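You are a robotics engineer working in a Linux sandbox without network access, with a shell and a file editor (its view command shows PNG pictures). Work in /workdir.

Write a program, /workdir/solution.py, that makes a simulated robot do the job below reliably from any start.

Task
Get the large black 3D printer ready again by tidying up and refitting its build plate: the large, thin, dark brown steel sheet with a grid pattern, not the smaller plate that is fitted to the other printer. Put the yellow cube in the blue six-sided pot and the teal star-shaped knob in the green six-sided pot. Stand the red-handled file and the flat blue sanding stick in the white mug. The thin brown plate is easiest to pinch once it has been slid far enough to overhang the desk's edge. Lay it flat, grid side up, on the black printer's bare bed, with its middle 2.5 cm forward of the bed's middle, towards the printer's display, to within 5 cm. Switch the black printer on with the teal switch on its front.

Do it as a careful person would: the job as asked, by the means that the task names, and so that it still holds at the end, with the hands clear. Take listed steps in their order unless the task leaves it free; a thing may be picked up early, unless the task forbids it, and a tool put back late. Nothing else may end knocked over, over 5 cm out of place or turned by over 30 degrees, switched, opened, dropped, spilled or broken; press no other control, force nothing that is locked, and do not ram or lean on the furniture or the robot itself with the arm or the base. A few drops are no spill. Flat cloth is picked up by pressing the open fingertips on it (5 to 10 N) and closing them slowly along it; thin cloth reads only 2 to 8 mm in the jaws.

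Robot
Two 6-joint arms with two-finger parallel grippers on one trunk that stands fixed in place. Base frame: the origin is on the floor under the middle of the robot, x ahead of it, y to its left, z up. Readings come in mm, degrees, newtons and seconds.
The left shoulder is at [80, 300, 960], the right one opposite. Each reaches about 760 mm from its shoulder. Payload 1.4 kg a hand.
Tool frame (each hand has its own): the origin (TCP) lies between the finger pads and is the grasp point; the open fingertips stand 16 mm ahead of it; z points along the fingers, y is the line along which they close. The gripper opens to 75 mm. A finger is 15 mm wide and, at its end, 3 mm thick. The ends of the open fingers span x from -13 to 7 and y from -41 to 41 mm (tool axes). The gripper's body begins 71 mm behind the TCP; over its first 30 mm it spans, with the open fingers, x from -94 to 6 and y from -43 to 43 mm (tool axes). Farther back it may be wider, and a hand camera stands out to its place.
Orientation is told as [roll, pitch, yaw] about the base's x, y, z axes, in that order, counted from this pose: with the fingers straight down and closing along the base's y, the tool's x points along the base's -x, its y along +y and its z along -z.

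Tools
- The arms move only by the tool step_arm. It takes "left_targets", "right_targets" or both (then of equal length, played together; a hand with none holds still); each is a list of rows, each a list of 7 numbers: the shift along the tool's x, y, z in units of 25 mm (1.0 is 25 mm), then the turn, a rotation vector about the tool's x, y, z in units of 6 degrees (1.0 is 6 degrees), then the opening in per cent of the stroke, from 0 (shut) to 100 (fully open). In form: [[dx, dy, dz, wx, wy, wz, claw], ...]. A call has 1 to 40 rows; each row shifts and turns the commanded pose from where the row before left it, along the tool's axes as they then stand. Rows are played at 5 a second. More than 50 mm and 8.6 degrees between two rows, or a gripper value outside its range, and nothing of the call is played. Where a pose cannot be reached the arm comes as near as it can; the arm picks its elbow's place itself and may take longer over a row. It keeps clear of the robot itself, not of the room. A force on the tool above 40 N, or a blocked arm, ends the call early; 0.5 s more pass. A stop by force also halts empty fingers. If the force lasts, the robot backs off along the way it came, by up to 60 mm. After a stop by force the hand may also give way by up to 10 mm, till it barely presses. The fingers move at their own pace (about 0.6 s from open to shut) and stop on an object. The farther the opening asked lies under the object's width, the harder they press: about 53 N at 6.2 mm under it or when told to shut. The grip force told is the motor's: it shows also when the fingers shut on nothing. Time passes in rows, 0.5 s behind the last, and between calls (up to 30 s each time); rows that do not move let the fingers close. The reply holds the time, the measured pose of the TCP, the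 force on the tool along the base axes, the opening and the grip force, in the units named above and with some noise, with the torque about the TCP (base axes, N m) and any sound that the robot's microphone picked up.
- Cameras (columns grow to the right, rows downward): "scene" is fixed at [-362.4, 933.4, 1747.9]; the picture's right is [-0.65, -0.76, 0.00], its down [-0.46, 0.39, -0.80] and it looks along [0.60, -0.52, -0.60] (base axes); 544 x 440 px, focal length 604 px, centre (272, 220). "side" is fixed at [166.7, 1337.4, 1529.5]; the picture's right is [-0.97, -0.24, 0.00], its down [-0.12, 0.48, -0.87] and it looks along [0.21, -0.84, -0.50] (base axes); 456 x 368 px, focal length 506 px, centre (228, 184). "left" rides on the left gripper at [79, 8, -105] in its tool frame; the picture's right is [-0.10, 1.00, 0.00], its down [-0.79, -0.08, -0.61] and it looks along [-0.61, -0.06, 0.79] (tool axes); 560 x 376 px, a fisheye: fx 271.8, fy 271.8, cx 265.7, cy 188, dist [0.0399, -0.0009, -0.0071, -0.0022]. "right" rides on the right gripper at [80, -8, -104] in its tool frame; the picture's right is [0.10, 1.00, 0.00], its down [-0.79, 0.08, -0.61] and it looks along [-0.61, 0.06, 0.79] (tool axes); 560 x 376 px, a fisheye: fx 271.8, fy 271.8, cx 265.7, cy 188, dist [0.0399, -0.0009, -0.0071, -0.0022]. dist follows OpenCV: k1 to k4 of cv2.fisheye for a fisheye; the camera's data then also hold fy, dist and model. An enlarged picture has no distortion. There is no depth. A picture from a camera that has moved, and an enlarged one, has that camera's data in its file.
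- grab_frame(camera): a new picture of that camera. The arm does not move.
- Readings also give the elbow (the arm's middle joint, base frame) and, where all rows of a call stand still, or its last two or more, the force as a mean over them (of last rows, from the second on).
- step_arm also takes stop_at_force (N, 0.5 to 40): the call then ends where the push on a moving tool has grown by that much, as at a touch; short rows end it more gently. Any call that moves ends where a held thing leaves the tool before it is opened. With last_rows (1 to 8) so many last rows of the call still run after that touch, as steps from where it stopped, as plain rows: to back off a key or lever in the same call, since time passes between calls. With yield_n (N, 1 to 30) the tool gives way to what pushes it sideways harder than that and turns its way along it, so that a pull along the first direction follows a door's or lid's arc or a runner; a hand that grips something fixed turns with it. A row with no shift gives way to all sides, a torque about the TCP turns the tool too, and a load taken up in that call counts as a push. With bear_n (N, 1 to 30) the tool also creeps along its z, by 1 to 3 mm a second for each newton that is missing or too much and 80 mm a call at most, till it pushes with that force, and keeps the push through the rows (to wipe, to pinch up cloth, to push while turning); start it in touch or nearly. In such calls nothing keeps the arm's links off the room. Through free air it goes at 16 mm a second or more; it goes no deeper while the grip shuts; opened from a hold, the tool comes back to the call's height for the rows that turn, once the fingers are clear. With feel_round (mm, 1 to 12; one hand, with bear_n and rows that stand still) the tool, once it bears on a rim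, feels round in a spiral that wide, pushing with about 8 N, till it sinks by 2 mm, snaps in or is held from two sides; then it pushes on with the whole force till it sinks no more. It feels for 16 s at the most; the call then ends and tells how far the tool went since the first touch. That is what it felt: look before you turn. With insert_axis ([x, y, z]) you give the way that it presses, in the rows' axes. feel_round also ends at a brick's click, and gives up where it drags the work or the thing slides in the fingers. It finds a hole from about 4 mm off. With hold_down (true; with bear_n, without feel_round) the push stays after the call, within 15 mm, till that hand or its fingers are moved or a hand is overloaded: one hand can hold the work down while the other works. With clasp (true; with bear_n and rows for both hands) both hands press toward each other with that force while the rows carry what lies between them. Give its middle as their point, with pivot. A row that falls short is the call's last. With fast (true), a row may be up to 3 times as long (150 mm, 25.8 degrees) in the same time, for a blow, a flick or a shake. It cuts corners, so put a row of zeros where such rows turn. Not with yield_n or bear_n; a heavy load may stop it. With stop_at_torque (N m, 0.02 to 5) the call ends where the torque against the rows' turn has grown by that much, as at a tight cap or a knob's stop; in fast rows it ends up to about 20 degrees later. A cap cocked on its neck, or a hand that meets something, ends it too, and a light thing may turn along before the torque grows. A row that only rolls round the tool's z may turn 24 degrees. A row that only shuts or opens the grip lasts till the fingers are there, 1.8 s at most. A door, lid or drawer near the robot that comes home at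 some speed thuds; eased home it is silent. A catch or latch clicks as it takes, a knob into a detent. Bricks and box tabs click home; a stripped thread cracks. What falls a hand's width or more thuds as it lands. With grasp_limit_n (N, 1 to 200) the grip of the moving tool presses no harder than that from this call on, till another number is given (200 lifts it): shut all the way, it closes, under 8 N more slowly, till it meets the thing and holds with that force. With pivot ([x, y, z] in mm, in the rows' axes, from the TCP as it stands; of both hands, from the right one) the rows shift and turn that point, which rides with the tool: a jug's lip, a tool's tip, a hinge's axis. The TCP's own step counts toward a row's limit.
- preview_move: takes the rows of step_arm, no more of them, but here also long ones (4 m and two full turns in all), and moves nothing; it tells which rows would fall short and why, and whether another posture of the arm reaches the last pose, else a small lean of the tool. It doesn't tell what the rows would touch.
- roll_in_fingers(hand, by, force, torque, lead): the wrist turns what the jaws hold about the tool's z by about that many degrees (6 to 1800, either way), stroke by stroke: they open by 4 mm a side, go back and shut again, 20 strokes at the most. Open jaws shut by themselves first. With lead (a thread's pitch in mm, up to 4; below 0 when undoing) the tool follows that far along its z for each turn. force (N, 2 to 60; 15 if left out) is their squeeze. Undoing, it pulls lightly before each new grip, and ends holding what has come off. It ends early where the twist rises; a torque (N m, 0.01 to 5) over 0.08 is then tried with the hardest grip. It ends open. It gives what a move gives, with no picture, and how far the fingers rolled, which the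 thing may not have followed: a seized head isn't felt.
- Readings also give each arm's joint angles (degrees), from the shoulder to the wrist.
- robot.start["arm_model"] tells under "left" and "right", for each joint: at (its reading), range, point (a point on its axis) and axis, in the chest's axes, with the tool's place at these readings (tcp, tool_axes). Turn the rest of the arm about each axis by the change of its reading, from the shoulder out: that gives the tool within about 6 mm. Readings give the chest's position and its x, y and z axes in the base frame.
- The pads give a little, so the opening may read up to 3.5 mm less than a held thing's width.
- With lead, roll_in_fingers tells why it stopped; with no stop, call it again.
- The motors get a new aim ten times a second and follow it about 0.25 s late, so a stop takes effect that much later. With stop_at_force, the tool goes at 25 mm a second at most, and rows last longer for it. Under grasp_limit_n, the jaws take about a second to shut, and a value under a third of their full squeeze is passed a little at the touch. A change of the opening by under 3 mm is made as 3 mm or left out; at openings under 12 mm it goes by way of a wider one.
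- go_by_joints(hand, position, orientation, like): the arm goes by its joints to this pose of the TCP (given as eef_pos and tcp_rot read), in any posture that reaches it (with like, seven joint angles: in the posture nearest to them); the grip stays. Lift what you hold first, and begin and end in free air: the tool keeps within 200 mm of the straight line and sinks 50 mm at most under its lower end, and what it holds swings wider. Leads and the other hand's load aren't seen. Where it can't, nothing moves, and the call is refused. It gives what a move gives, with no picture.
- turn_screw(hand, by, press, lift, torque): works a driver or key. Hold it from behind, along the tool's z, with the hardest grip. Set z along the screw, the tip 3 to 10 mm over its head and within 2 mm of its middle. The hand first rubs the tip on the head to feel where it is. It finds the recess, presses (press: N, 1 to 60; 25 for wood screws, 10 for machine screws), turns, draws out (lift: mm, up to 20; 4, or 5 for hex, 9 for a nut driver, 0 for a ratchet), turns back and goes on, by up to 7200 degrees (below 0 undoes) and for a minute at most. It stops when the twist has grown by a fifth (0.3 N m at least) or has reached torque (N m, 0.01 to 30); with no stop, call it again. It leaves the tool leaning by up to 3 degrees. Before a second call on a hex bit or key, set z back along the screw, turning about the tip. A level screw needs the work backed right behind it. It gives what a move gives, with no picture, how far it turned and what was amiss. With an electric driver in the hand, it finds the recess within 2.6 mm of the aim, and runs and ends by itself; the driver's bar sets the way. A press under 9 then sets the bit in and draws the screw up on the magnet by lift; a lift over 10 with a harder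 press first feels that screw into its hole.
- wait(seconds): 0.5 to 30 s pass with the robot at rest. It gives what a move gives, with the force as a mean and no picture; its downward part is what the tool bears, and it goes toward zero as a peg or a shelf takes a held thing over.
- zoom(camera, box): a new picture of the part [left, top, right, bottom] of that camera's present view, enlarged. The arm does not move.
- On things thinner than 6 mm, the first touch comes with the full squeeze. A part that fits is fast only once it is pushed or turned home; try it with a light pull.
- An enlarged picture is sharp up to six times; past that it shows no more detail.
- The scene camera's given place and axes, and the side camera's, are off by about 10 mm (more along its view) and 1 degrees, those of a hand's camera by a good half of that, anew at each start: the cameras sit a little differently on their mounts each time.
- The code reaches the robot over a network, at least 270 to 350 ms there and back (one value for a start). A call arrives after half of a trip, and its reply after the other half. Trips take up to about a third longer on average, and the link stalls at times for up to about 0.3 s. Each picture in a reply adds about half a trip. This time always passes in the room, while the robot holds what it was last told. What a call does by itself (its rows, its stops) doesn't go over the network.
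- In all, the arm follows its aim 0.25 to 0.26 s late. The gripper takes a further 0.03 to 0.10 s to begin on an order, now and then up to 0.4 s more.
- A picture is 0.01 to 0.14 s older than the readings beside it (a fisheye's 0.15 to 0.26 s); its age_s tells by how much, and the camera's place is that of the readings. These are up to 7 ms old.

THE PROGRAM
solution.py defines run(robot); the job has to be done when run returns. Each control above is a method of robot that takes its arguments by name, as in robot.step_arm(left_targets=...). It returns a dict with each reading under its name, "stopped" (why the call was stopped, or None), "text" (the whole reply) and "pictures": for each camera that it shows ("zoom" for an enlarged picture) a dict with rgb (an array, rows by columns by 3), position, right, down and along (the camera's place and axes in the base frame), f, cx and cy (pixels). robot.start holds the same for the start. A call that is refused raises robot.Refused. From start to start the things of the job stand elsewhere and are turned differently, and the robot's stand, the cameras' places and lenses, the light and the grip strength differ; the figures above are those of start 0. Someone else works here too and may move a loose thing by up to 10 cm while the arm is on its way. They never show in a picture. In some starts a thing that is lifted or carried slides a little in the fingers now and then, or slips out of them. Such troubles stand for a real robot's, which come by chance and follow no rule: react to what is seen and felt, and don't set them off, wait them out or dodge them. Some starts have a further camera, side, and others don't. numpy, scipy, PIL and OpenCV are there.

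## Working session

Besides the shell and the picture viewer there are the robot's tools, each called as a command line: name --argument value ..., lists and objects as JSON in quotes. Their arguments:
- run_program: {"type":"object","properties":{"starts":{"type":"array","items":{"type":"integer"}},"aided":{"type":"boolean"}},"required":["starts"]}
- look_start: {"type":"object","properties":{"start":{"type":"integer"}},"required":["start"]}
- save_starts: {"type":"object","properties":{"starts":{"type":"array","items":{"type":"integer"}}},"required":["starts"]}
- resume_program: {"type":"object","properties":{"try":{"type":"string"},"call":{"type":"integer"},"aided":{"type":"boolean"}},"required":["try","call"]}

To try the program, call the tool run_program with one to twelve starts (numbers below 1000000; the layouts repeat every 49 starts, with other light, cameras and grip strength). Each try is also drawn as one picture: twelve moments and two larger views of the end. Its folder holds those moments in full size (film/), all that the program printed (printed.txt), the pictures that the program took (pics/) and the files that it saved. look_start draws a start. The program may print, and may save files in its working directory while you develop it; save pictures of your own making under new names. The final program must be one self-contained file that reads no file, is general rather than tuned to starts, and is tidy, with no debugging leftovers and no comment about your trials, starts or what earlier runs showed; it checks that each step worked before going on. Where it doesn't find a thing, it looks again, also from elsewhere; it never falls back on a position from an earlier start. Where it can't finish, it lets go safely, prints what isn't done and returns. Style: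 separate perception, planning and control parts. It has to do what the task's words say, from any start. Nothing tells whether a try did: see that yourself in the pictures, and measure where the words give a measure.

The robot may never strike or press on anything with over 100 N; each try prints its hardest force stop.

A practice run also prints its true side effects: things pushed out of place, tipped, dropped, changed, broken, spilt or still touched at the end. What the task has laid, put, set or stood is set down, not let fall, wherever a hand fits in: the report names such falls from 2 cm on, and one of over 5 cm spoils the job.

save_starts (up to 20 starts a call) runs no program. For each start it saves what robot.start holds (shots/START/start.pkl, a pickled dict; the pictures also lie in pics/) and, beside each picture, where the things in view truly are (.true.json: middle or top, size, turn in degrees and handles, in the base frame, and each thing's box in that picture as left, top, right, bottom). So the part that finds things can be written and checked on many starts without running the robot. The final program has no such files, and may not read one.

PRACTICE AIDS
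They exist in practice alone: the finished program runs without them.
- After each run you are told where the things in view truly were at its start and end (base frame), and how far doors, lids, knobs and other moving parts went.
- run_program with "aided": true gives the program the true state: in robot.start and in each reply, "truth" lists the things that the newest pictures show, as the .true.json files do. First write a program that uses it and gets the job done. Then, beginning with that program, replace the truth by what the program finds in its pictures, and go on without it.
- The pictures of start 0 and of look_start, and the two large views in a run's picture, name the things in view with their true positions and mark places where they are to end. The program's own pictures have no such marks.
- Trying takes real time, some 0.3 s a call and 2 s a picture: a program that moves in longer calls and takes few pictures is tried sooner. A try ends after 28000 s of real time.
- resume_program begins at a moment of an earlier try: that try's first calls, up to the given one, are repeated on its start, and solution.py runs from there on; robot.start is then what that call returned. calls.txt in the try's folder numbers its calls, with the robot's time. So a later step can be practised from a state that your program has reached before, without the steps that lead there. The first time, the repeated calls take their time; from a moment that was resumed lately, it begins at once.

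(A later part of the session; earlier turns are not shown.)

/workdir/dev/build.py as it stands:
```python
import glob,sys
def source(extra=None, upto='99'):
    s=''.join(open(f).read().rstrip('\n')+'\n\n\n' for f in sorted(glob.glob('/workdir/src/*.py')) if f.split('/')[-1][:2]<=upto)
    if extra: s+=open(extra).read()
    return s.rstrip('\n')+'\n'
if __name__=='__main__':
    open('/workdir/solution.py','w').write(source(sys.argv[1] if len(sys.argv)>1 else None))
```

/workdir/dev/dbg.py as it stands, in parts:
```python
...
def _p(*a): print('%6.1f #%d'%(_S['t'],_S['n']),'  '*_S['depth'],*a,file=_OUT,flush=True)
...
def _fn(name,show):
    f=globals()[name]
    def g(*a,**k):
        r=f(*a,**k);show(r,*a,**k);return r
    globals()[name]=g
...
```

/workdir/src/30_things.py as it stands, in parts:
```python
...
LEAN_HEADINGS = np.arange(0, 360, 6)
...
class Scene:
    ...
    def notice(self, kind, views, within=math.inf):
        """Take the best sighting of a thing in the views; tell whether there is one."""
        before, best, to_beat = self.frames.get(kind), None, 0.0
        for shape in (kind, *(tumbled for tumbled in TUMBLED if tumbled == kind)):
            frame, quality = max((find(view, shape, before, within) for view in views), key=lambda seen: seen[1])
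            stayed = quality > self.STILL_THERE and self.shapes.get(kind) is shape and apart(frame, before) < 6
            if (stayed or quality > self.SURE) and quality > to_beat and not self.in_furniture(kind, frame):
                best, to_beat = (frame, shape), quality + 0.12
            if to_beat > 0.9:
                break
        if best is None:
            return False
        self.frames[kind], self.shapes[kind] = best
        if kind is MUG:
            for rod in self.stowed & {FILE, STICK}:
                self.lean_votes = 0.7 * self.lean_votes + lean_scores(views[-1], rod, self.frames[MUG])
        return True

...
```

```bash
cd /workdir; wc src/60_job.py; sed -n 1,400p src/60_job.py
```

```text
  482  2407 23062 src/60_job.py
# ======================================================================================
# The job
# ======================================================================================


class Job:
    """The left hand tidies the plate and slides it over; the right lays it on the bed and works the switch."""

    TAB_OPENING, ROD_OPENING = 50.0, 44.0

    def __init__(self, robot):
        start, height = robot.start, robot.start["chest position"][2]
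        kinematics = {side: Kinematics((60.0, y, height)) for side, y in (("left", 300.0), ("right", -300.0))}
        mounts = {side: inverse(read_pose(start, side)) @ camera_pose(start["pictures"][side]) for side in kinematics}
        self.calibration = Calibration(kinematics, mounts)
        self.scene = Scene(self.calibration)
        self.left, self.right = (Arm(robot, side, self.calibration) for side in kinematics)
        self.holding = self.held = None   # The kind of thing in the left hand, and its pose in the tool's frame.
        self.plate_held = None            # The plate's pose in the right tool's frame, while that hand has it,
        self.way_back = []                # and the poses that the hand has come by with it.
        self.laid = None                  # The plate's pose, once it is on the bed.
        self.calibrated = set()

    # ----- Moving and looking -----

    def planner(self, arm, without=(), opening=None):
        holding = self.holding if arm is self.left else None
        if opening is None:
            opening = holding.width if holding else arm.opening
        return Planner(self.calibration, arm.side, obstacles(self.scene, (holding, *without)), opening,
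                       carried(holding.balls, self.held) if holding else ())

    def travel(self, arm, goal, speed=200.0):
        path = self.planner(arm).route(arm.joints, self.calibration.joints(arm.side, goal)[0])
        if path is None:
            raise Trouble(f"the {arm.side} arm has no free way")
        arm.follow(path, speed)
        if arm.lag > 22:
            arm.restart()
            raise Trouble(f"the {arm.side} arm has stopped short in free air")

    def straight(self, arm, *goals, speed=80.0, offset=0.0, within=None):
        planner = self.planner(arm)
        path = [joints for leg in zip((arm.pose, *goals), goals) for joints in planner.line(*leg)]
        arm.follow(path, speed, offset)
        if within:
            arm.settle(path[-1], within)

    def lower(self, arm, goal):
        """Go down in short steps, as far as nothing holds the hand back; give the height that is left."""
        start = arm.pose
        steps = math.ceil(gap(start, goal) / 28)
        for step in range(1, steps + 1):
            aim = between(start, goal, step / steps)
            self.straight(arm, aim)
            if arm.pose[2, 3] > aim[2, 3] + 9:
                arm.relax()
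                break
        return arm.pose[2, 3] - goal[2, 3]

    def park(self, arm):
        sign = 1 if arm is self.left else -1
        rest = pose((250.0, sign * 540.0, 1000.0), hand_axes(sign * 50, 10))
        if gap(arm.pose, rest) > 50:
            self.travel(arm, rest)

    def look(self, arm):
        view = arm.look()
        self.scene.take(view)
        if self.holding and arm is self.left:
            kind = self.holding
            if arm.width < kind.width / 2:
                raise Trouble(f"the {kind.name} has slipped out")
            body = [box_points(kind.span, (-kind.radius, kind.radius), (0, kind.height))] if kind.is_rod else kind.parts
            view.hide([apply(view.pose @ inverse(view.mount) @ self.held, part) for part in body])
        return view

    def views(self, arm, places):
        """Views of those places that the arm can look at; each is a list of arguments for a viewpoint."""
        for place in places:
            viewpoint = self.planner(arm).viewpoint(*place)
            if viewpoint is not None:
                self.travel(arm, viewpoint)
                yield self.look(arm)

    def locate(self, kind):
        """Look for a thing with the left hand, first round the place where it last was; give that view."""
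        asides = (27, -27) if self.holding else (0,)
        places = [((x, y, DESK), 380, 0, 0, 20, asides) for y in (330, 90, 560) for x in (450, 700)]
        if kind in self.scene.frames:
            last = apply(self.scene.frames[kind], kind.middle)
            near, pitch = (320, 10) if kind is MUG else (250, 0)
            places[:0] = [(last, near + back, pitch, turn, 17, asides) for back, turn in ((0, 0), (110, 35), (70, -45))]
        for view in self.views(self.left, places):
            if self.scene.notice(kind, [view], within=320):
                return view
        raise Trouble(f"the {kind.name} is not to be seen")

    def approach(self, arm, where, plan, seen, seek, what, fixed=2):
        """Go to a plan's first pose and look again, until the thing has stayed where it was planned for.

        What doesn't show from there is sought from farther off. Gives the plan's poses, so many of them
        as are fixed to the thing set right by the last look.
        """
        stayed = False
        for _ in range(4):
            frame = where()
            poses = plan(frame)
            if poses is None:
                raise Trouble(f"the {arm.side} hand cannot get at the {what}")
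            self.travel(arm, poses[0])
            if not seen(self.look(arm)) and not stayed:
                seek()
                stayed = apart(frame, where()) < 7
            elif gap(frame, where()) < 25 and apart(frame, where()) < 12:
                return [where() @ inverse(frame) @ tool if index < fixed else tool for index, tool in enumerate(poses)]
        raise Trouble(f"the {what} is not where the {arm.side} hand expects it")

    def approach_thing(self, kind, plan):
        return self.approach(self.left, lambda: self.scene.frames[kind], plan,
                             lambda view: self.scene.notice(kind, [view], within=160),
                             lambda: self.locate(kind), kind.name)

    def set_down(self):
        """Put down what the left hand holds; if it has slipped out, note where it will have fallen."""
        arm, kind = self.left, self.holding
        if arm.width > kind.width / 2:
            back = shifted(self.scene.frames[kind] @ inverse(self.held), 2 * UP)
            above, put = (kind.is_rod and plan_laying_out(self.planner(arm), kind, self.held, self.calibration.plate())
                          or (backed(back, 45), back))
            self.travel(arm, above)
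            self.lower(arm, put)
        self.scene.frames[kind] = level(arm.pose @ self.held, PLATE_TOP)
        self.holding = None

    def set_plate_down(self):
        """Take the plate back the way it came, unless it rests on the bed or has slipped out."""
        arm, printer = self.right, self.scene.frames[PRINTER]
        plate, holds = arm.pose @ self.plate_held, arm.width > TAB_DEPTH / 2
        miss, way_back, self.way_back = bed_miss(printer, plate), self.way_back, []
        if np.linalg.norm(miss[:2]) < 90 and (not holds or miss[2] < 14):
            self.laid = level_on_bed(printer, plate)
        elif holds:
            self.straight(arm, *way_back, speed=70.0)

    def let_go(self, arm):
        """After trouble: set down what the hand still holds, open it and lift it clear."""
        if arm is self.left and self.holding:
            self.set_down()
        if arm is self.right and self.way_back:
            self.set_plate_down()
        if arm.opening == 0:
            arm.grip(arm.width + 15)
        planner = self.planner(arm)
        for clear in (shifted(backed(arm.pose, 40), 20 * UP), backed(arm.pose, 30), shifted(arm.pose, (-20, 0, 30))):
            if self.calibration.joints(arm.side, clear)[1] > 2 and planner.clearance(arm.joints) < 30:
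                self.straight(arm, clear)
                break

    def attempt(self, arm, step, tries=1):
        """Try a step until it goes through; tell whether it did."""
        for _ in range(tries):
            try:
                step()
                return True
            except Trouble as trouble:
                print(f"Trouble: {trouble}.")
            try:
                self.let_go(arm)
            except Trouble as trouble:
                print(f"Trouble while letting go: {trouble}.")
        return False

    # ----- Getting to know the desk -----

    def find_printer(self):
        places = [((x, y, 790), 400, 5) for x, y in ((480, -330), (480, -220), (480, -460), (400, -330))]
        if not any(self.scene.notice(PRINTER, [view]) for view in self.views(self.right, places)):
            raise Trouble("the black printer is not to be seen")

    def measure_printer(self):
        """Look at the printer's front from close by; give that view."""
        if PRINTER not in self.scene.frames:
            self.find_printer()
        self.right.opening = 0.0
        switch = apply(self.scene.frames[PRINTER] @ PANEL, (0, -55, 0))
        for view in self.views(self.right, [(switch, 250, 25, turn) for turn in (0, 20, -20)]):
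            if self.scene.notice(PRINTER, [view], within=150):
                return view
        raise Trouble("the printer's front is not to be seen")

    def find_plate(self, arm):
        """Find the plate afresh."""
        places = [((480, y, DESK), 410, 0) for y in ((150, 280, 30) if arm is self.left else (0, -130, 130))]
        if self.scene.plate_on_desk:
            last = self.calibration.plate()[:3, 3]
            places[:0] = [(last, 370, 0, 0), (last, 400, 0, 30)]
        for view in self.views(arm, places):
            if view.saw_plate or self.scene.refit_plate(view, plate_spots(view)):
                return view
        raise Trouble("the build plate is not to be seen on the desk")

    def calibrate(self, arm):
        """Look at the plate from several sides, with the open fingers against the desk's wood."""
        sides = ((260, 330, 0, 0, 30), (150, 300, -10, 70), (0, 300, -5, -60), (200, 300, -10, 40), (300, 280, -15, 0))
        if arm is self.right:
            sides = ((40, 330, 0, 0), (60, 300, -10, 45), (0, 300, 15, -30), (150, 300, -10, 25), (200, 330, 0, 60))
        middle, views = self.calibration.plate()[:3, 3], []
        arm.opening = FULL_OPENING
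        for view in self.views(arm, [(middle + (0, y, 0), *rest) for y, *rest in sides]):
            views.append(view)
            if len(views) > 1 and arm.side not in self.calibrated and self.calibration.use_fingers(views):
                self.calibrated.add(arm.side)
            if len(views) > 2 and arm.side in self.calibrated:
                break
        return views

    def survey(self):
        views = [self.find_plate(self.left)]
        views += self.views(self.left, [((720, 400, 790), 420, 10), ((470, 450, 770), 400, 0)])
        views += self.calibrate(self.left)
        for view in views:
            if not view.saw_plate:
                self.calibration.place(view)
        for kind in (*HOLDERS, BLUE_POT, GREEN_POT, MUG):
            if not self.scene.notice(kind, views):
                self.attempt(self.left, lambda: self.locate(kind))
        self.scene.surveying = False

    def survey_printer(self):
        """Tie the right arm's view to the left's by the plate, and measure the printer with it."""
        self.park(self.left)
        self.attempt(self.right, lambda: self.find_plate(self.right))
        self.measure_printer()

    # ----- Tidying -----

    def standing(self, kind, held):
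        planner = self.planner(self.left, (kind, RODS_IN_MUG)).holding(self.ROD_OPENING)
        crowded = self.scene.stowed & {FILE, STICK}
        return plan_standing(planner, kind, self.scene.frames[MUG], held, self.scene.lean if crowded else None)

    def pick(self, thing):
        arm = self.left

        def plan(frame):
            kind = self.scene.shapes[thing]
            arm.opening = spread_for(kind)
            planner = self.planner(arm, (kind,))
            if kind.is_rod:
                return plan_rod_grasp(planner, kind, frame, lambda held: self.standing(kind, held))
            return plan_pinch(planner, kind, frame)

        before, grasp = self.approach_thing(thing, plan)
        kind = self.scene.shapes[thing]
        self.straight(arm, before, grasp, speed=60.0, within=2.0)
        arm.grip(0)
        if not 0.6 * kind.width < arm.width < kind.width + 4:
            raise Trouble(f"the fingers missed the {kind.name}")
        self.holding, self.held = kind, in_hand(kind, arm.pose, self.scene.frames[kind])
        self.straight(arm, shifted(between(grasp, before, 0.2), 4 * UP), before)

    def release(self, opening):
        """Let go of the held thing in its holder."""
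        arm, kind = self.left, self.holding
        if arm.width < kind.width / 2:
            raise Trouble(f"the {kind.name} has slipped out")
        self.holding = None
        self.scene.stowed.add(kind)
        self.scene.frames[kind] = level(arm.pose @ self.held, PLATE_TOP)
        arm.grip(opening)
        if arm.width < opening - 2:
            arm.grip(arm.width - 3)

    def put_in_pot(self, kind):
        arm, pot = self.left, HOLDERS[kind]
        above, inside = self.approach_thing(
            pot, lambda frame: plan_drop(self.planner(arm, (pot,)), kind, frame, self.held))
        self.straight(arm, above, inside, speed=50.0)
        if arm.pose[2, 3] > inside[2, 3] + 12:
            self.straight(arm, above)
            raise Trouble(f"the {kind.name} does not go into the {pot.name}")
        self.release(opening_in_pot(kind))
        self.straight(arm, above)

    def stand_in_mug(self, kind):
        """Let the held rod down into the mug; in doubt, draw it out and see whether the mug has moved."""
        arm, tried = self.left, None
        for _ in range(3):
            if self.standing(kind, self.held):
                self.locate(MUG)
            mug, poses = self.scene.frames[MUG], self.standing(kind, self.held)
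            if poses is None:
                raise Trouble(f"the {kind.name} cannot be stood up as it is held")
            before, high, over, stood, back = poses
            self.travel(arm, before, speed=170.0)
            self.straight(arm, high, over, within=2.5)
            if self.lower(arm, stood) < 30:
                view = self.look(arm)
                if hidden_by_mug(view, arm.pose @ self.held, kind, mug) or tried is not None and apart(tried, mug) < 8:
                    self.release(self.ROD_OPENING)
                    return self.straight(arm, back)
                tried = mug
            self.straight(arm, over, high, before)
        raise Trouble(f"the {kind.name} does not go into the mug")

    def move_to_holder(self, kind):
        if self.holding:
            self.let_go(self.left)
        for unseen in {HOLDERS[kind], kind} - set(self.scene.frames):
            self.locate(unseen)
        self.pick(kind)
        (self.stand_in_mug if kind.is_rod else self.put_in_pot)(self.holding)

    def check_stowed(self, kind):
        """See whether a thing is in its holder, and else where it lies."""
        holder, scene, frames = HOLDERS[kind], self.scene, self.scene.frames
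        self.left.opening = 0.0
        if apart(frames[kind], frames[holder]) < 120:
            view = self.locate(holder)
            if shows_inside(view, kind, frames[holder]):
                return scene.stowed.add(kind)
            let_in = apart(frames[kind], frames[holder]) < holder.radius / 2
            if not scene.notice(kind, [view]) and let_in and hides_contents(view, holder, frames[holder]):
                return scene.stowed.add(kind)
        self.locate(kind)
        in_pot = holder is not MUG and apart(frames[kind], frames[holder]) < holder.radius / 2
        (scene.stowed.add if in_pot else scene.stowed.discard)(kind)

    def stow(self, kind):
        """Put a thing in its holder; tell whether it is there."""
        for _ in range(5):
            self.attempt(self.left, lambda: self.move_to_holder(kind))
            if not self.attempt(self.left, lambda: self.check_stowed(kind), tries=2):
                return False
            if kind in self.scene.stowed:
                return True
        return False

    # ----- The plate -----

    def pinch_tab(self, arm, plan):
        """Pinch the plate by the tab on its front edge; give the rest of the plan's poses."""
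        def seen(view):
            return view.saw_plate or self.scene.refit_plate(view, [self.calibration.plate()])

        arm.opening = self.TAB_OPENING
        above, on, *rest = self.approach(arm, self.calibration.plate, plan, seen, lambda: self.find_plate(arm), "plate")
        self.straight(arm, above, on, speed=55.0)
        arm.grip(0)
        if abs(arm.width - TAB_DEPTH) > 4:
            raise Trouble("the fingers missed the plate's tab")
        return rest

    def hand_over(self):
        """Slide the plate over the desk's edge and towards the printer."""
        arm = self.left

        def plan(plate):
            left, right = (self.planner(hand, opening=self.TAB_OPENING) for hand in (self.left, self.right))
            return plan_handover(left, right, plate, self.scene.frames[PRINTER])

        self.park(self.right)
        self.find_plate(arm)
        midway, end, above = self.pinch_tab(arm, plan)
        grip = inverse(arm.pose) @ self.calibration.plate()
        try:
            self.straight(arm, *(shifted(tool, 2 * UP) for tool in (midway, end)), speed=90.0)
        finally:
            self.calibration.put_plate(arm.pose @ grip, 8.0, 3.0)
        arm.grip(self.TAB_OPENING)
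        self.straight(arm, above)

    def carry_plate(self):
        arm = self.right
        self.park(self.left)
        self.find_plate(arm)
        if arm.side not in self.calibrated:
            self.calibrate(arm)
        self.measure_printer()
        printer = self.scene.frames[PRINTER]
        first, *way, over, down, off, away = self.pinch_tab(
            arm, lambda plate: plan_carry(self.planner(arm), plate, printer))
        self.plate_held, self.way_back = inverse(arm.pose) @ self.calibration.plate(), [arm.pose]
        self.straight(arm, first, speed=40.0)
        self.straight(arm, shifted(first, 12 * UP), speed=40.0, within=3.0)
        load = arm.offset
        self.scene.plate_on_desk = False
        for leg in (way[:3], way[3:], [over]):
            self.way_back.insert(0, arm.pose)
            self.straight(arm, *leg, speed=110.0, offset=load)
            if arm.width < TAB_DEPTH / 2:
                raise Trouble("the plate has slipped out")
        arm.settle(self.calibration.joints(arm.side, over)[0], 4.0, 1)
        self.straight(arm, down, speed=35.0, offset=arm.offset)
        arm.relax()
        self.laid, self.way_back = level_on_bed(printer, arm.pose @ self.plate_held), []
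        arm.grip(self.TAB_OPENING + 10)
        self.straight(arm, off, away)
```

```bash
cd /workdir; sed -n 401,800p src/60_job.py
```

```text
    def seat_plate(self):
        """See where the plate lies on the bed, and push it home if it is short."""
        arm, printer = self.right, self.scene.frames[PRINTER]
        for pushes in range(3):
            arm.opening = 0.0
            tab = apply(self.laid, (TAB_X + 40, 0, 0))
            for view in self.views(arm, [(tab, 290, 25, turn, 16) for turn in (0, 25, -25)]):
                plate = plate_on_bed(view, self.laid)
                if plate is not None:
                    break
            else:
                raise Trouble("the plate is not to be seen on the bed")
            self.laid = plate
            miss = bed_miss(printer, plate)
            arm.opening = self.TAB_OPENING
            poses = miss[0] < -15 and pushes < 2 and plan_push(self.planner(arm, (PRINTER_BED,)), plate, printer)
            if not poses:
                break
            self.travel(arm, poses[0])
            self.straight(arm, poses[1])
            self.straight(arm, poses[2], speed=40.0)
            self.straight(arm, *poses[3:])
            self.laid = poses[2] @ inverse(poses[1]) @ shifted(plate, (-22, 0, 0))
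        if np.linalg.norm(miss) > 45:
            raise Trouble(f"the plate lies {np.linalg.norm(miss):.0f} mm from its place")

    def refit_plate(self):
        """Move the cleared plate to the bed; tell whether it lies in its place."""
        if self.holding or self.scene.on_plate():
            return False
        self.attempt(self.left, self.hand_over, tries=3)
        for _ in range(4):
            if self.attempt(self.right, self.carry_plate) or self.laid is not None:
                return self.attempt(self.right, self.seat_plate, tries=2)
        return False

    # ----- The switch -----

    def switch_on(self):
        arm = self.right
        arm.opening = 0.0
        for pushes, push in enumerate(((9.0, 0.0), (14.0, 2.0), (20.0, 4.0), (28.0, 6.0), None)):
            travel = switch_travel(self.measure_printer(), self.scene.frames[PRINTER])
            if travel is not None and travel > SWITCH_TRAVEL - (1.5 if pushes < 2 else 3.5):
                return
            if push is None:
                break
            off, beside, past, eased, away = self.approach(
                arm, lambda: self.scene.frames[PRINTER],
                lambda printer: plan_switch(self.planner(arm, (PRINTER_PANEL,)), printer, *push),
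                lambda view: self.scene.notice(PRINTER, [view], within=40), self.measure_printer, "switch", fixed=5)
            self.straight(arm, off, beside, speed=40.0, within=1.5)
            offset = arm.offset
            self.straight(arm, past, speed=25.0, offset=offset)
            self.straight(arm, eased, away, speed=50.0, offset=offset)
        raise Trouble("the switch does not stay on")

    def run(self):
        """Do the steps in their order; give what is left undone."""
        for arm, rise in ((self.right, (-40, 0, 90)), (self.left, (0, 0, 70))):
            arm.opening = 0.0
            self.attempt(arm, lambda: self.straight(arm, shifted(arm.pose, rise), speed=180.0))
        self.attempt(self.right, self.find_printer, tries=2)
        self.attempt(self.right, lambda: self.park(self.right))
        self.attempt(self.left, self.survey, tries=2)
        self.attempt(self.right, self.survey_printer, tries=2)
        self.attempt(self.right, lambda: self.park(self.right))
        undone = [f"the {kind.name} is not in the {HOLDERS[kind].name}" for kind in HOLDERS if not self.stow(kind)]
        if self.holding:
            self.attempt(self.left, lambda: self.let_go(self.left), tries=2)
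        if not self.refit_plate():
            undone.append("the plate is not in its place on the bed")
        if not self.attempt(self.right, self.switch_on, tries=2):
            undone.append("the printer is not switched on")
        for arm in (self.left, self.right):
            self.attempt(arm, lambda: self.park(arm))
        return undone


def run(robot):
    undone = Job(robot).run()
    print("Not done: " + "; ".join(undone) + "." if undone else "All done.")
```

```bash
cd /workdir; for f in dev/dbg.py dev/inj.py; do python3 - "$f" <<'E'
import sys
p=sys.argv[1]; s=open(p).read()
s=s.replace("_fn('rod_lean',lambda r,*a:r is not None and _p('  lean',r))","_fn('lean_scores',lambda r,*a:_p('  lean',LEAN_HEADINGS[r.argmax()],'%.2f'%r.max()))")
open(p,'w').write(s)
E
done
sed -i 's/0.7 \* self.lean_votes/0.6 * self.lean_votes/' src/30_things.py
python3 dev/build.py dev/dbg.py; python3 -c "
import ast;ast.parse(open('solution.py').read());print('ok')"; python3 -c "
import os;os.chdir('/tmp');exec(open('/workdir/solution.py').read());print('loaded')"; cat dev/sm.py; cat dev/lg.sh
```

```text
ok
loaded
# summary of runs: in-hand slips, moved things, troubles, weak finds
import sys,glob,re,numpy as np
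for d in sorted(sum((glob.glob('/workdir/runs/%s*'%a) for a in sys.argv[1:]),[]),key=lambda d:(d.split('/')[-1][:3],int(d.split('start')[-1]))):
    L=open(d+'/out.txt').read().splitlines();out=[];last=None;ctx=''
    for l in L:
        t=l.split()[0]
        m=re.search(r'#\d+ +(pick|put_in_pot|stand_in_mug|hand_over|carry_plate|seat_plate|switch_on|survey)(.*)',l)
        if m: ctx=m.group(1)+m.group(2)
        if m and m.group(1)=='pick': last=None
        m=re.search(r'\| d \[(.*?)\](.*?)(err|q|$)',l)
        if m and 'grip' not in l:
            dd=np.array(m.group(1).split(),float);tl=re.search(r'tilt (\d+)/(\d+)',l);tl=int(tl.group(2))-int(tl.group(1)) if tl else 0
            if last is not None and (np.abs(dd-last[0]).max()>5.5 or abs(tl-last[1])>3): out.append('%s slip %s d%s tilt%+d'%(t,ctx,np.round(dd-last[0]),tl-last[1]))
            last=dd,tl
        if re.search(r'STOP|TEXT|INJECT|hidden False|inside False|Traceback|fingers False',l) or re.search(r'#\d+ +! ',l): 
            s=' '.join(l.split()[2:])[:110]
            if not out or s not in out[-1]: out.append(t+' '+s)
        if 'TRUTH' in l and not re.search('switch',l):
            n=' '.join(l.split()[3:])
            if not((ctx.split()[0] in('put_in_pot','stand_in_mug') and re.search('cube|knob|file|stick',n)) or (ctx in('hand_over','carry_plate','seat_plate') and 'build plate' in n)): out.append(t+' '+ctx+': '+re.sub(r'\.0| None','',n))
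    print(d.split('/')[-1],L[-1].split()[0]);[print('   ',o) for o in out[:22]]
#!/bin/bash
# lg.sh run from to [maxlines]
f=$(ls -d /workdir/runs/$1*|head -1)/out.txt
awk -v a="$2" -v b="$3" '!s&&$0~a{s=1;print;next} s&&$0~b{exit} s' $f | sed -e 's/  */ /g' -e 's/\[ /[/g' -e 's/ None//' | head -${4:-60}
```

run_program --starts '[218,219,220,226,227,228,229,230,231,232,233,234]' --aided true

```text
start 218: the program ran to its end; ended at 278 s after 146 calls; force stops 0; side effects: none; picture: runs/024_start218/film.png
truly, at the start (base frame, mm): test cube middle [505.0, 368.0, 754.0], turned -90.0 degrees; printed plant pot middle [359.0, 572.0, 768.0], turned 111.0 degrees; printed star knob middle [505.0, 298.0, 753.0], turned -90.0 degrees; printed plant pot middle [479.0, 587.0, 768.0], turned -133.0 degrees; hand file middle [385.0, 313.0, 747.0], turned -90.0 degrees; mug middle [695.0, 438.0, 787.0], turned -153.0 degrees; sanding stick middle [440.0, 318.0, 745.0], turned -90.0 degrees; build plate middle [438.0, 288.0, 746.0], turned -90.0 degrees; portal printer bed compartment top [678.0, -290.0, 885.0], turned -90.0 degrees; portal printer power switch middle [405.0, -158.0, 794.0], slid to 0.0 (shut 0.0, open 14.0); portal printer print button middle [411.0, -345.0, 796.0], slid to -0.0 (shut 0.0, open 3.0); portal printer heat button middle [411.0, -385.0, 796.0], slid to -0.0 (shut 0.0, open 3.0); portal printer level button middle [411.0, -425.0, 796.0], slid to -0.0 (shut 0.0, open 3.0); portal printer bed middle [690.0, -290.0, 875.0], slid to -70.0 (shut -70.0, open 90.0); middle desk unit top drawer middle [528.0, 232.0, 627.0], slid to 0.0 (shut 0.0, open 400.0); filament spool middle [475.0, -668.0, 858.0], turned -172.0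 degrees
truly, at the end (base frame, mm): test cube middle [357.0, 571.0, 756.0], turned -48.0 degrees; printed plant pot middle [359.0, 572.0, 768.0], turned 111.0 degrees; printed star knob middle [479.0, 586.0, 756.0], turned -55.0 degrees; printed plant pot middle [479.0, 587.0, 768.0], turned -133.0 degrees; hand file middle [719.0, 435.0, 814.0], turned 116.0 degrees; mug middle [695.0, 438.0, 787.0], turned -153.0 degrees; sanding stick middle [706.0, 438.0, 817.0], turned -171.0 degrees; build plate middle [649.0, -290.0, 891.0], turned -90.0 degrees; portal printer bed compartment top [678.0, -290.0, 885.0], turned -90.0 degrees; portal printer power switch middle [405.0, -172.0, 794.0], slid to 14.0 (shut 0.0, open 14.0); portal printer level button middle [411.0, -425.0, 796.0], slid to -0.0 (shut 0.0, open 3.0); filament spool middle [475.0, -668.0, 858.0], turned -172.0 degrees; portal printer heat button middle [411.0, -385.0, 796.0], slid to -0.0 (shut 0.0, open 3.0); spool stand front roller middle [421.0, -676.0, 762.0], turned to 0.4 degrees (shut 0.0, open 360.0); portal printer print button middle [411.0, -345.0, 796.0], slid to -0.0 (shut 0.0, open 3.0); spool stand middle [475.0, -668.0, 760.0], turned -82.0 degrees
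truly, parts that move: portal printer power switch slides from 0 (shut) to 14 (open) mm: 0 at the start, 0 to 14 on the way, 14 at the end; portal printer print button slides from 0 (shut) to 3 (open) mm: -0 at the start, -0 to -0 on the way, -0 at the end; portal printer heat button slides from 0 (shut) to 3 (open) mm: -0 at the start, -0 to -0 on the way, -0 at the end; portal printer level button slides from 0 (shut) to 3 (open) mm: -0 at the start, -0 to -0 on the way, -0 at the end; portal printer bed slides from -70 (shut) to 90 (open) mm: -70 at the start, -70 to -70 on the way, -70 at the end; middle desk unit top drawer slides from 0 (shut) to 400 (open) mm: 0 at the start, 0 to 0 on the way, 0 at the end; portal printer gantry slides from 0 (shut) to 250 (open) mm: 250 at the start, 250 to 250 on the way, 250 at the end; portal printer print head slides from -135 (shut) to 135 (open) mm: 130 at the start, 130 to 130 on the way, 130 at the end
All done.
time 277.2

start 219: the program ran to its end; ended at 291 s after 146 calls; force stops 0; side effects: none; picture: runs/024_start219/film.png
truly, at the start (base frame, mm): test cube middle [555.0, 316.0, 754.0], turned -90.0 degrees; printed plant pot middle [410.0, 490.0, 768.0], turned 9.0 degrees; printed star knob middle [555.0, 246.0, 753.0], turned -90.0 degrees; printed plant pot middle [519.0, 443.0, 768.0], turned 94.0 degrees; hand file middle [435.0, 261.0, 747.0], turned -90.0 degrees; mug middle [677.0, 482.0, 787.0], turned 150.0 degrees; sanding stick middle [490.0, 266.0, 745.0], turned -90.0 degrees; build plate middle [488.0, 236.0, 746.0], turned -90.0 degrees; portal printer bed compartment top [728.0, -340.0, 885.0], turned -90.0 degrees; portal printer power switch middle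 [455.0, -208.0, 794.0], slid to 0.0 (shut 0.0, open 14.0); portal printer print button middle [461.0, -395.0, 796.0], slid to -0.0 (shut 0.0, open 3.0); portal printer heat button middle [461.0, -435.0, 796.0], slid to -0.0 (shut 0.0, open 3.0); portal printer level button middle [461.0, -475.0, 796.0], slid to -0.0 (shut 0.0, open 3.0); desk light power switch middle [371.0, 843.0, 694.0], slid to 14.0 (shut 0.0, open 14.0); portal printer bed middle [740.0, -340.0, 875.0], slid to -70.0 (shut -70.0, open 90.0); portal printer gantry middle [668.0, -357.0, 1195.0], slid to 250.0 (shut 0.0, open 250.0)
truly, at the end (base frame, mm): test cube middle [405.0, 486.0, 756.0], turned -61.0 degrees; printed plant pot middle [410.0, 489.0, 768.0], turned 11.0 degrees; printed star knob middle [518.0, 441.0, 756.0], turned -68.0 degrees; printed plant pot middle [518.0, 441.0, 768.0], turned 93.0 degrees; hand file middle [683.0, 462.0, 814.0], turned 65.0 degrees; mug middle [677.0, 482.0, 787.0], turned 150.0 degrees; sanding stick middle [679.0, 484.0, 817.0], turned -55.0 degrees; build plate middle [694.0, -339.0, 891.0], turned -90.0 degrees; portal printer bed compartment top [728.0, -340.0, 885.0], turned -90.0 degrees; portal printer power switch middle [455.0, -222.0, 794.0], slid to 14.0 (shut 0.0, open 14.0); portal printer level button middle [461.0, -475.0, 796.0], slid to -0.0 (shut 0.0, open 3.0); portal printer heat button middle [461.0, -435.0, 796.0], slid to -0.0 (shut 0.0, open 3.0); portal printer print button middle [461.0, -395.0, 796.0], slid to -0.0 (shut 0.0, open 3.0); filament spool middle [525.0, -718.0, 858.0], turned -172.0 degrees; spool stand middle [525.0, -718.0, 760.0], turned -82.0 degrees
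truly, parts that move: portal printer power switch slides from 0 (shut) to 14 (open) mm: 0 at the start, 0 to 14 on the way, 14 at the end; portal printer print button slides from 0 (shut) to 3 (open) mm: -0 at the start, -0 to -0 on the way, -0 at the end; portal printer heat button slides from 0 (shut) to 3 (open) mm: -0 at the start, -0 to -0 on the way, -0 at the end; portal printer level button slides from 0 (shut) to 3 (open) mm: -0 at the start, -0 to -0 on the way, -0 at the end; desk light power switch slides from 0 (shut) to 14 (open) mm: 14 at the start, 14 to 14 on the way, 14 at the end; portal printer bed slides from -70 (shut) to 90 (open) mm: -70 at the start, -70 to -70 on the way, -70 at the end; portal printer gantry slides from 0 (shut) to 250 (open) mm: 250 at the start, 250 to 250 on the way, 250 at the end; portal printer print head slides from -135 (shut) to 135 (open) mm: 130 at the start, 130 to 130 on the way, 130 at the end
All done.
time 290.1

start 220: the program ran to its end; ended at 287 s after 153 calls; force stops 0; side effects: none; picture: runs/024_start220/film.png
truly, at the start (base frame, mm): test cube middle [505.0, 327.0, 754.0], turned -90.0 degrees; printed plant pot middle [354.0, 554.0, 768.0], turned -29.0 degrees; printed star knob middle [505.0, 257.0, 753.0], turned -90.0 degrees; printed plant pot middle [499.0, 553.0, 768.0], turned -22.0 degrees; hand file middle [385.0, 272.0, 747.0], turned -90.0 degrees; mug middle [634.0, 508.0, 787.0], turned -74.0 degrees; sanding stick middle [440.0, 277.0, 745.0], turned -90.0 degrees; build plate middle [438.0, 247.0, 746.0], turned -90.0 degrees; portal printer bed compartment top [678.0, -290.0, 885.0], turned -90.0 degrees; portal printer power switch middle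 [405.0, -158.0, 794.0], slid to 0.0 (shut 0.0, open 14.0); portal printer print button middle [411.0, -345.0, 796.0], slid to -0.0 (shut 0.0, open 3.0); portal printer heat button middle [411.0, -385.0, 796.0], slid to -0.0 (shut 0.0, open 3.0); portal printer level button middle [411.0, -425.0, 796.0], slid to -0.0 (shut 0.0, open 3.0); portal printer bed middle [690.0, -290.0, 875.0], slid to -70.0 (shut -70.0, open 90.0); desk light power switch middle [321.0, 893.0, 694.0], slid to 14.0 (shut 0.0, open 14.0); filament spool middle [475.0, -668.0, 858.0], turned -172.0 degrees
truly, at the end (base frame, mm): test cube middle [353.0, 554.0, 756.0], turned -48.0 degrees; printed plant pot middle [354.0, 554.0, 768.0], turned -29.0 degrees; printed star knob middle [498.0, 554.0, 756.0], turned -76.0 degrees; printed plant pot middle [499.0, 553.0, 768.0], turned -22.0 degrees; hand file middle [618.0, 517.0, 814.0], turned 44.0 degrees; mug middle [634.0, 508.0, 787.0], turned -74.0 degrees; sanding stick middle [647.0, 517.0, 817.0], turned -71.0 degrees; build plate middle [652.0, -289.0, 891.0], turned -90.0 degrees; portal printer bed compartment top [678.0, -290.0, 885.0], turned -90.0 degrees; portal printer level button middle [411.0, -425.0, 796.0], slid to -0.0 (shut 0.0, open 3.0); filament spool middle [475.0, -668.0, 858.0], turned -172.0 degrees; portal printer heat button middle [411.0, -385.0, 796.0], slid to -0.0 (shut 0.0, open 3.0); spool stand front roller middle [421.0, -676.0, 762.0], turned to 0.4 degrees (shut 0.0, open 360.0); portal printer print button middle [411.0, -345.0, 796.0], slid to -0.0 (shut 0.0, open 3.0); spool stand middle [475.0, -668.0, 760.0], turned -82.0 degrees; portal printer print head middle [599.0, -420.0, 1198.0], slid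 to 130.0 (shut -135.0, open 135.0)
truly, parts that move: portal printer power switch slides from 0 (shut) to 14 (open) mm: 0 at the start, 0 to 14 on the way, 14 at the end; portal printer print button slides from 0 (shut) to 3 (open) mm: -0 at the start, -0 to -0 on the way, -0 at the end; portal printer heat button slides from 0 (shut) to 3 (open) mm: -0 at the start, -0 to -0 on the way, -0 at the end; portal printer level button slides from 0 (shut) to 3 (open) mm: -0 at the start, -0 to -0 on the way, -0 at the end; portal printer bed slides from -70 (shut) to 90 (open) mm: -70 at the start, -70 to -70 on the way, -70 at the end; desk light power switch slides from 0 (shut) to 14 (open) mm: 14 at the start, 14 to 14 on the way, 14 at the end; portal printer gantry slides from 0 (shut) to 250 (open) mm: 250 at the start, 250 to 250 on the way, 250 at the end; portal printer print head slides from -135 (shut) to 135 (open) mm: 130 at the start, 130 to 130 on the way, 130 at the end
All done.
time 285.9

start 226: the program ran to its end; ended at 321 s after 164 calls; force stops 1, the hardest at 40 N; side effects: none; picture: runs/024_start226/film.png
truly, at the start (base frame, mm): test cube middle [555.0, 171.0, 754.0], turned -90.0 degrees; printed plant pot middle [453.0, 423.0, 768.0], turned -63.0 degrees; printed star knob middle [555.0, 101.0, 753.0], turned -90.0 degrees; printed plant pot middle [599.0, 380.0, 768.0], turned -75.0 degrees; hand file middle [435.0, 116.0, 747.0], turned -90.0 degrees; mug middle [803.0, 340.0, 787.0], turned 73.0 degrees; sanding stick middle [490.0, 121.0, 745.0], turned -90.0 degrees; build plate middle [488.0, 91.0, 746.0], turned -90.0 degrees; portal printer bed compartment top [728.0, -240.0, 885.0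], turned -90.0 degrees; portal printer power switch middle [455.0, -108.0, 794.0], slid to 0.0 (shut 0.0, open 14.0); portal printer print button middle [461.0, -295.0, 796.0], slid to -0.0 (shut 0.0, open 3.0); portal printer heat button middle [461.0, -335.0, 796.0], slid to -0.0 (shut 0.0, open 3.0); portal printer level button middle [461.0, -375.0, 796.0], slid to -0.0 (shut 0.0, open 3.0); middle desk unit top drawer middle [578.0, 282.0, 627.0], slid to 0.0 (shut 0.0, open 400.0); filament spool middle [525.0, -618.0, 858.0], turned -172.0 degrees; portal printer bed middle [740.0, -240.0, 875.0], slid to -70.0 (shut -70.0, open 90.0)
truly, at the end (base frame, mm): test cube middle [454.0, 422.0, 756.0], turned -73.0 degrees; printed plant pot middle [452.0, 422.0, 768.0], turned -62.0 degrees; printed star knob middle [599.0, 381.0, 756.0], turned -62.0 degrees; printed plant pot middle [599.0, 380.0, 768.0], turned -75.0 degrees; hand file middle [786.0, 327.0, 814.0], turned -20.0 degrees; mug middle [804.0, 340.0, 787.0], turned 72.0 degrees; sanding stick middle [792.0, 342.0, 815.0], turned -1.0 degrees; build plate middle [705.0, -240.0, 891.0], turned -90.0 degrees; portal printer bed compartment top [728.0, -240.0, 885.0], turned -90.0 degrees; portal printer power switch middle [455.0, -122.0, 794.0], slid to 14.0 (shut 0.0, open 14.0); filament spool middle [525.0, -618.0, 858.0], turned -172.0 degrees; spool stand front roller middle [471.0, -626.0, 762.0], turned to 0.4 degrees (shut 0.0, open 360.0); portal printer level button middle [461.0, -375.0, 796.0], slid to -0.0 (shut 0.0, open 3.0); portal printer heat button middle [461.0, -335.0, 796.0], slid to -0.0 (shut 0.0, open 3.0); spool stand middle [525.0, -618.0, 760.0], turned -82.0 degrees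; portal printer print button middle [461.0, -295.0, 796.0], slid to -0.0 (shut 0.0, open 3.0)
truly, parts that move: portal printer power switch slides from 0 (shut) to 14 (open) mm: 0 at the start, 0 to 14 on the way, 14 at the end; portal printer print button slides from 0 (shut) to 3 (open) mm: -0 at the start, -0 to -0 on the way, -0 at the end; portal printer heat button slides from 0 (shut) to 3 (open) mm: -0 at the start, -0 to -0 on the way, -0 at the end; portal printer level button slides from 0 (shut) to 3 (open) mm: -0 at the start, -0 to -0 on the way, -0 at the end; middle desk unit top drawer slides from 0 (shut) to 400 (open) mm: 0 at the start, 0 to 0 on the way, 0 at the end; portal printer bed slides from -70 (shut) to 90 (open) mm: -70 at the start, -70 to -70 on the way, -70 at the end; portal printer print head slides from -135 (shut) to 135 (open) mm: 130 at the start, 130 to 130 on the way, 130 at the end; portal printer gantry slides from 0 (shut) to 250 (open) mm: 250 at the start, 250 to 250 on the way, 250 at the end
Trouble: the right arm did not get there: stopped in row 10 (right hand): the force on the tool passed its limit at 40 N (the readings are from after the stop); the commanded pose is now the measured one.
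All done.
time 320.5

start 227: the program ran to its end; ended at 295 s after 149 calls; force stops 0; side effects: none; picture: runs/024_start227/film.png
truly, at the start (base frame, mm): test cube middle [605.0, 244.0, 754.0], turned -90.0 degrees; printed plant pot middle [487.0, 466.0, 768.0], turned 138.0 degrees; printed star knob middle [605.0, 174.0, 753.0], turned -90.0 degrees; printed plant pot middle [612.0, 472.0, 768.0], turned 92.0 degrees; hand file middle [485.0, 189.0, 747.0], turned -90.0 degrees; mug middle [827.0, 318.0, 787.0], turned -60.0 degrees; sanding stick middle [540.0, 194.0, 745.0], turned -90.0 degrees; build plate middle [538.0, 164.0, 746.0], turned -90.0 degrees; portal printer bed compartment top [778.0, -290.0, 885.0], turned -90.0 degrees; portal printer power switch middle [505.0, -158.0, 794.0], slid to 0.0 (shut 0.0, open 14.0); portal printer print button middle [511.0, -345.0, 796.0], slid to -0.0 (shut 0.0, open 3.0); portal printer heat button middle [511.0, -385.0, 796.0], slid to -0.0 (shut 0.0, open 3.0); middle desk unit top drawer middle [628.0, 232.0, 627.0], slid to 0.0 (shut 0.0, open 400.0); portal printer bed middle [790.0, -290.0, 875.0], slid to -70.0 (shut -70.0, open 90.0); filament spool middle [575.0, -668.0, 858.0], turned -172.0 degrees; spool stand front roller middle [521.0, -676.0, 762.0], turned to 0.4 degrees (shut 0.0, open 360.0)
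truly, at the end (base frame, mm): test cube middle [484.0, 463.0, 756.0], turned -58.0 degrees; printed plant pot middle [487.0, 466.0, 768.0], turned 138.0 degrees; printed star knob middle [613.0, 472.0, 756.0], turned -59.0 degrees; printed plant pot middle [612.0, 472.0, 768.0], turned 92.0 degrees; hand file middle [806.0, 326.0, 814.0], turned 36.0 degrees; mug middle [827.0, 318.0, 787.0], turned -60.0 degrees; sanding stick middle [801.0, 351.0, 816.0], turned -9.0 degrees; build plate middle [747.0, -293.0, 893.0], turned -90.0 degrees; portal printer bed compartment top [778.0, -290.0, 885.0], turned -90.0 degrees; portal printer power switch middle [505.0, -172.0, 794.0], slid to 14.0 (shut 0.0, open 14.0); portal printer level button middle [511.0, -425.0, 796.0], slid to -0.0 (shut 0.0, open 3.0); portal printer heat button middle [511.0, -385.0, 796.0], slid to -0.0 (shut 0.0, open 3.0); filament spool middle [575.0, -668.0, 858.0], turned -172.0 degrees; spool stand front roller middle [521.0, -676.0, 762.0], turned to 0.4 degrees (shut 0.0, open 360.0); portal printer print button middle [511.0, -345.0, 796.0], slid to -0.0 (shut 0.0, open 3.0); spool stand middle [575.0, -668.0, 760.0], turned -82.0 degrees
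truly, parts that move: portal printer power switch slides from 0 (shut) to 14 (open) mm: 0 at the start, 0 to 14 on the way, 14 at the end; portal printer print button slides from 0 (shut) to 3 (open) mm: -0 at the start, -0 to -0 on the way, -0 at the end; portal printer heat button slides from 0 (shut) to 3 (open) mm: -0 at the start, -0 to -0 on the way, -0 at the end; middle desk unit top drawer slides from 0 (shut) to 400 (open) mm: 0 at the start, 0 to 0 on the way, 0 at the end; portal printer bed slides from -70 (shut) to 90 (open) mm: -70 at the start, -70 to -70 on the way, -70 at the end; spool stand front roller turns from 0 (shut) to 360 (open) degrees: 0.4 at the start, 0.4 to 0.4 on the way, 0.4 at the end; portal printer gantry slides from 0 (shut) to 250 (open) mm: 250 at the start, 250 to 250 on the way, 250 at the end; portal printer print head slides from -135 (shut) to 135 (open) mm: 130 at the start, 130 to 130 on the way, 130 at the end
All done.
time 294.4

start 228: the program ran to its end; ended at 303 s after 156 calls; force stops 0; side effects: none; picture: runs/024_start228/film.png
truly, at the start (base frame, mm): test cube middle [555.0, 221.0, 754.0], turned -90.0 degrees; printed plant pot middle [479.0, 370.0, 768.0], turned 11.0 degrees; printed star knob middle [555.0, 151.0, 753.0], turned -90.0 degrees; printed plant pot middle [510.0, 482.0, 768.0], turned 130.0 degrees; hand file middle [435.0, 166.0, 747.0], turned -90.0 degrees; mug middle [664.0, 493.0, 787.0], turned -1.0 degrees; sanding stick middle [490.0, 171.0, 745.0], turned -90.0 degrees; build plate middle [488.0, 141.0, 746.0], turned -90.0 degrees; portal printer bed compartment top [728.0, -340.0, 885.0], turned -90.0 degrees; portal printer power switch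 middle [455.0, -208.0, 794.0], slid to 0.0 (shut 0.0, open 14.0); portal printer print button middle [461.0, -395.0, 796.0], slid to -0.0 (shut 0.0, open 3.0); portal printer heat button middle [461.0, -435.0, 796.0], slid to -0.0 (shut 0.0, open 3.0); portal printer level button middle [461.0, -475.0, 796.0], slid to -0.0 (shut 0.0, open 3.0); middle desk unit top drawer middle [578.0, 182.0, 627.0], slid to 0.0 (shut 0.0, open 400.0); portal printer bed middle [740.0, -340.0, 875.0], slid to -70.0 (shut -70.0, open 90.0); left desk unit top drawer middle [578.0, 550.0, 627.0], slid to 0.0 (shut 0.0, open 400.0)
truly, at the end (base frame, mm): test cube middle [478.0, 368.0, 756.0], turned -71.0 degrees; printed plant pot middle [479.0, 370.0, 768.0], turned 11.0 degrees; printed star knob middle [509.0, 481.0, 756.0], turned -56.0 degrees; printed plant pot middle [510.0, 482.0, 768.0], turned 130.0 degrees; hand file middle [642.0, 480.0, 814.0], turned 85.0 degrees; mug middle [664.0, 493.0, 787.0], turned -1.0 degrees; sanding stick middle [628.0, 499.0, 817.0], turned 177.0 degrees; build plate middle [695.0, -340.0, 891.0], turned -90.0 degrees; portal printer bed compartment top [728.0, -340.0, 885.0], turned -90.0 degrees; portal printer power switch middle [455.0, -222.0, 794.0], slid to 14.0 (shut 0.0, open 14.0); portal printer level button middle [461.0, -475.0, 796.0], slid to -0.0 (shut 0.0, open 3.0); portal printer heat button middle [461.0, -435.0, 796.0], slid to -0.0 (shut 0.0, open 3.0); portal printer print button middle [461.0, -395.0, 796.0], slid to -0.0 (shut 0.0, open 3.0); filament spool middle [525.0, -718.0, 858.0], turned -172.0 degrees; spool stand front roller middle [471.0, -726.0, 762.0], turned to 0.4 degrees (shut 0.0, open 360.0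); spool stand middle [525.0, -718.0, 760.0], turned -82.0 degrees
truly, parts that move: portal printer power switch slides from 0 (shut) to 14 (open) mm: 0 at the start, 0 to 14 on the way, 14 at the end; portal printer print button slides from 0 (shut) to 3 (open) mm: -0 at the start, -0 to -0 on the way, -0 at the end; portal printer heat button slides from 0 (shut) to 3 (open) mm: -0 at the start, -0 to -0 on the way, -0 at the end; portal printer level button slides from 0 (shut) to 3 (open) mm: -0 at the start, -0 to -0 on the way, -0 at the end; middle desk unit top drawer slides from 0 (shut) to 400 (open) mm: 0 at the start, 0 to 0 on the way, 0 at the end; portal printer bed slides from -70 (shut) to 90 (open) mm: -70 at the start, -70 to -70 on the way, -70 at the end; left desk unit top drawer slides from 0 (shut) to 400 (open) mm: 0 at the start, 0 to 0 on the way, 0 at the end; portal printer gantry slides from 0 (shut) to 250 (open) mm: 250 at the start, 250 to 250 on the way, 250 at the end
All done.
time 302.1

start 229: the program ran to its end; ended at 290 s after 154 calls; force stops 0; side effects: none; picture: runs/024_start229/film.png
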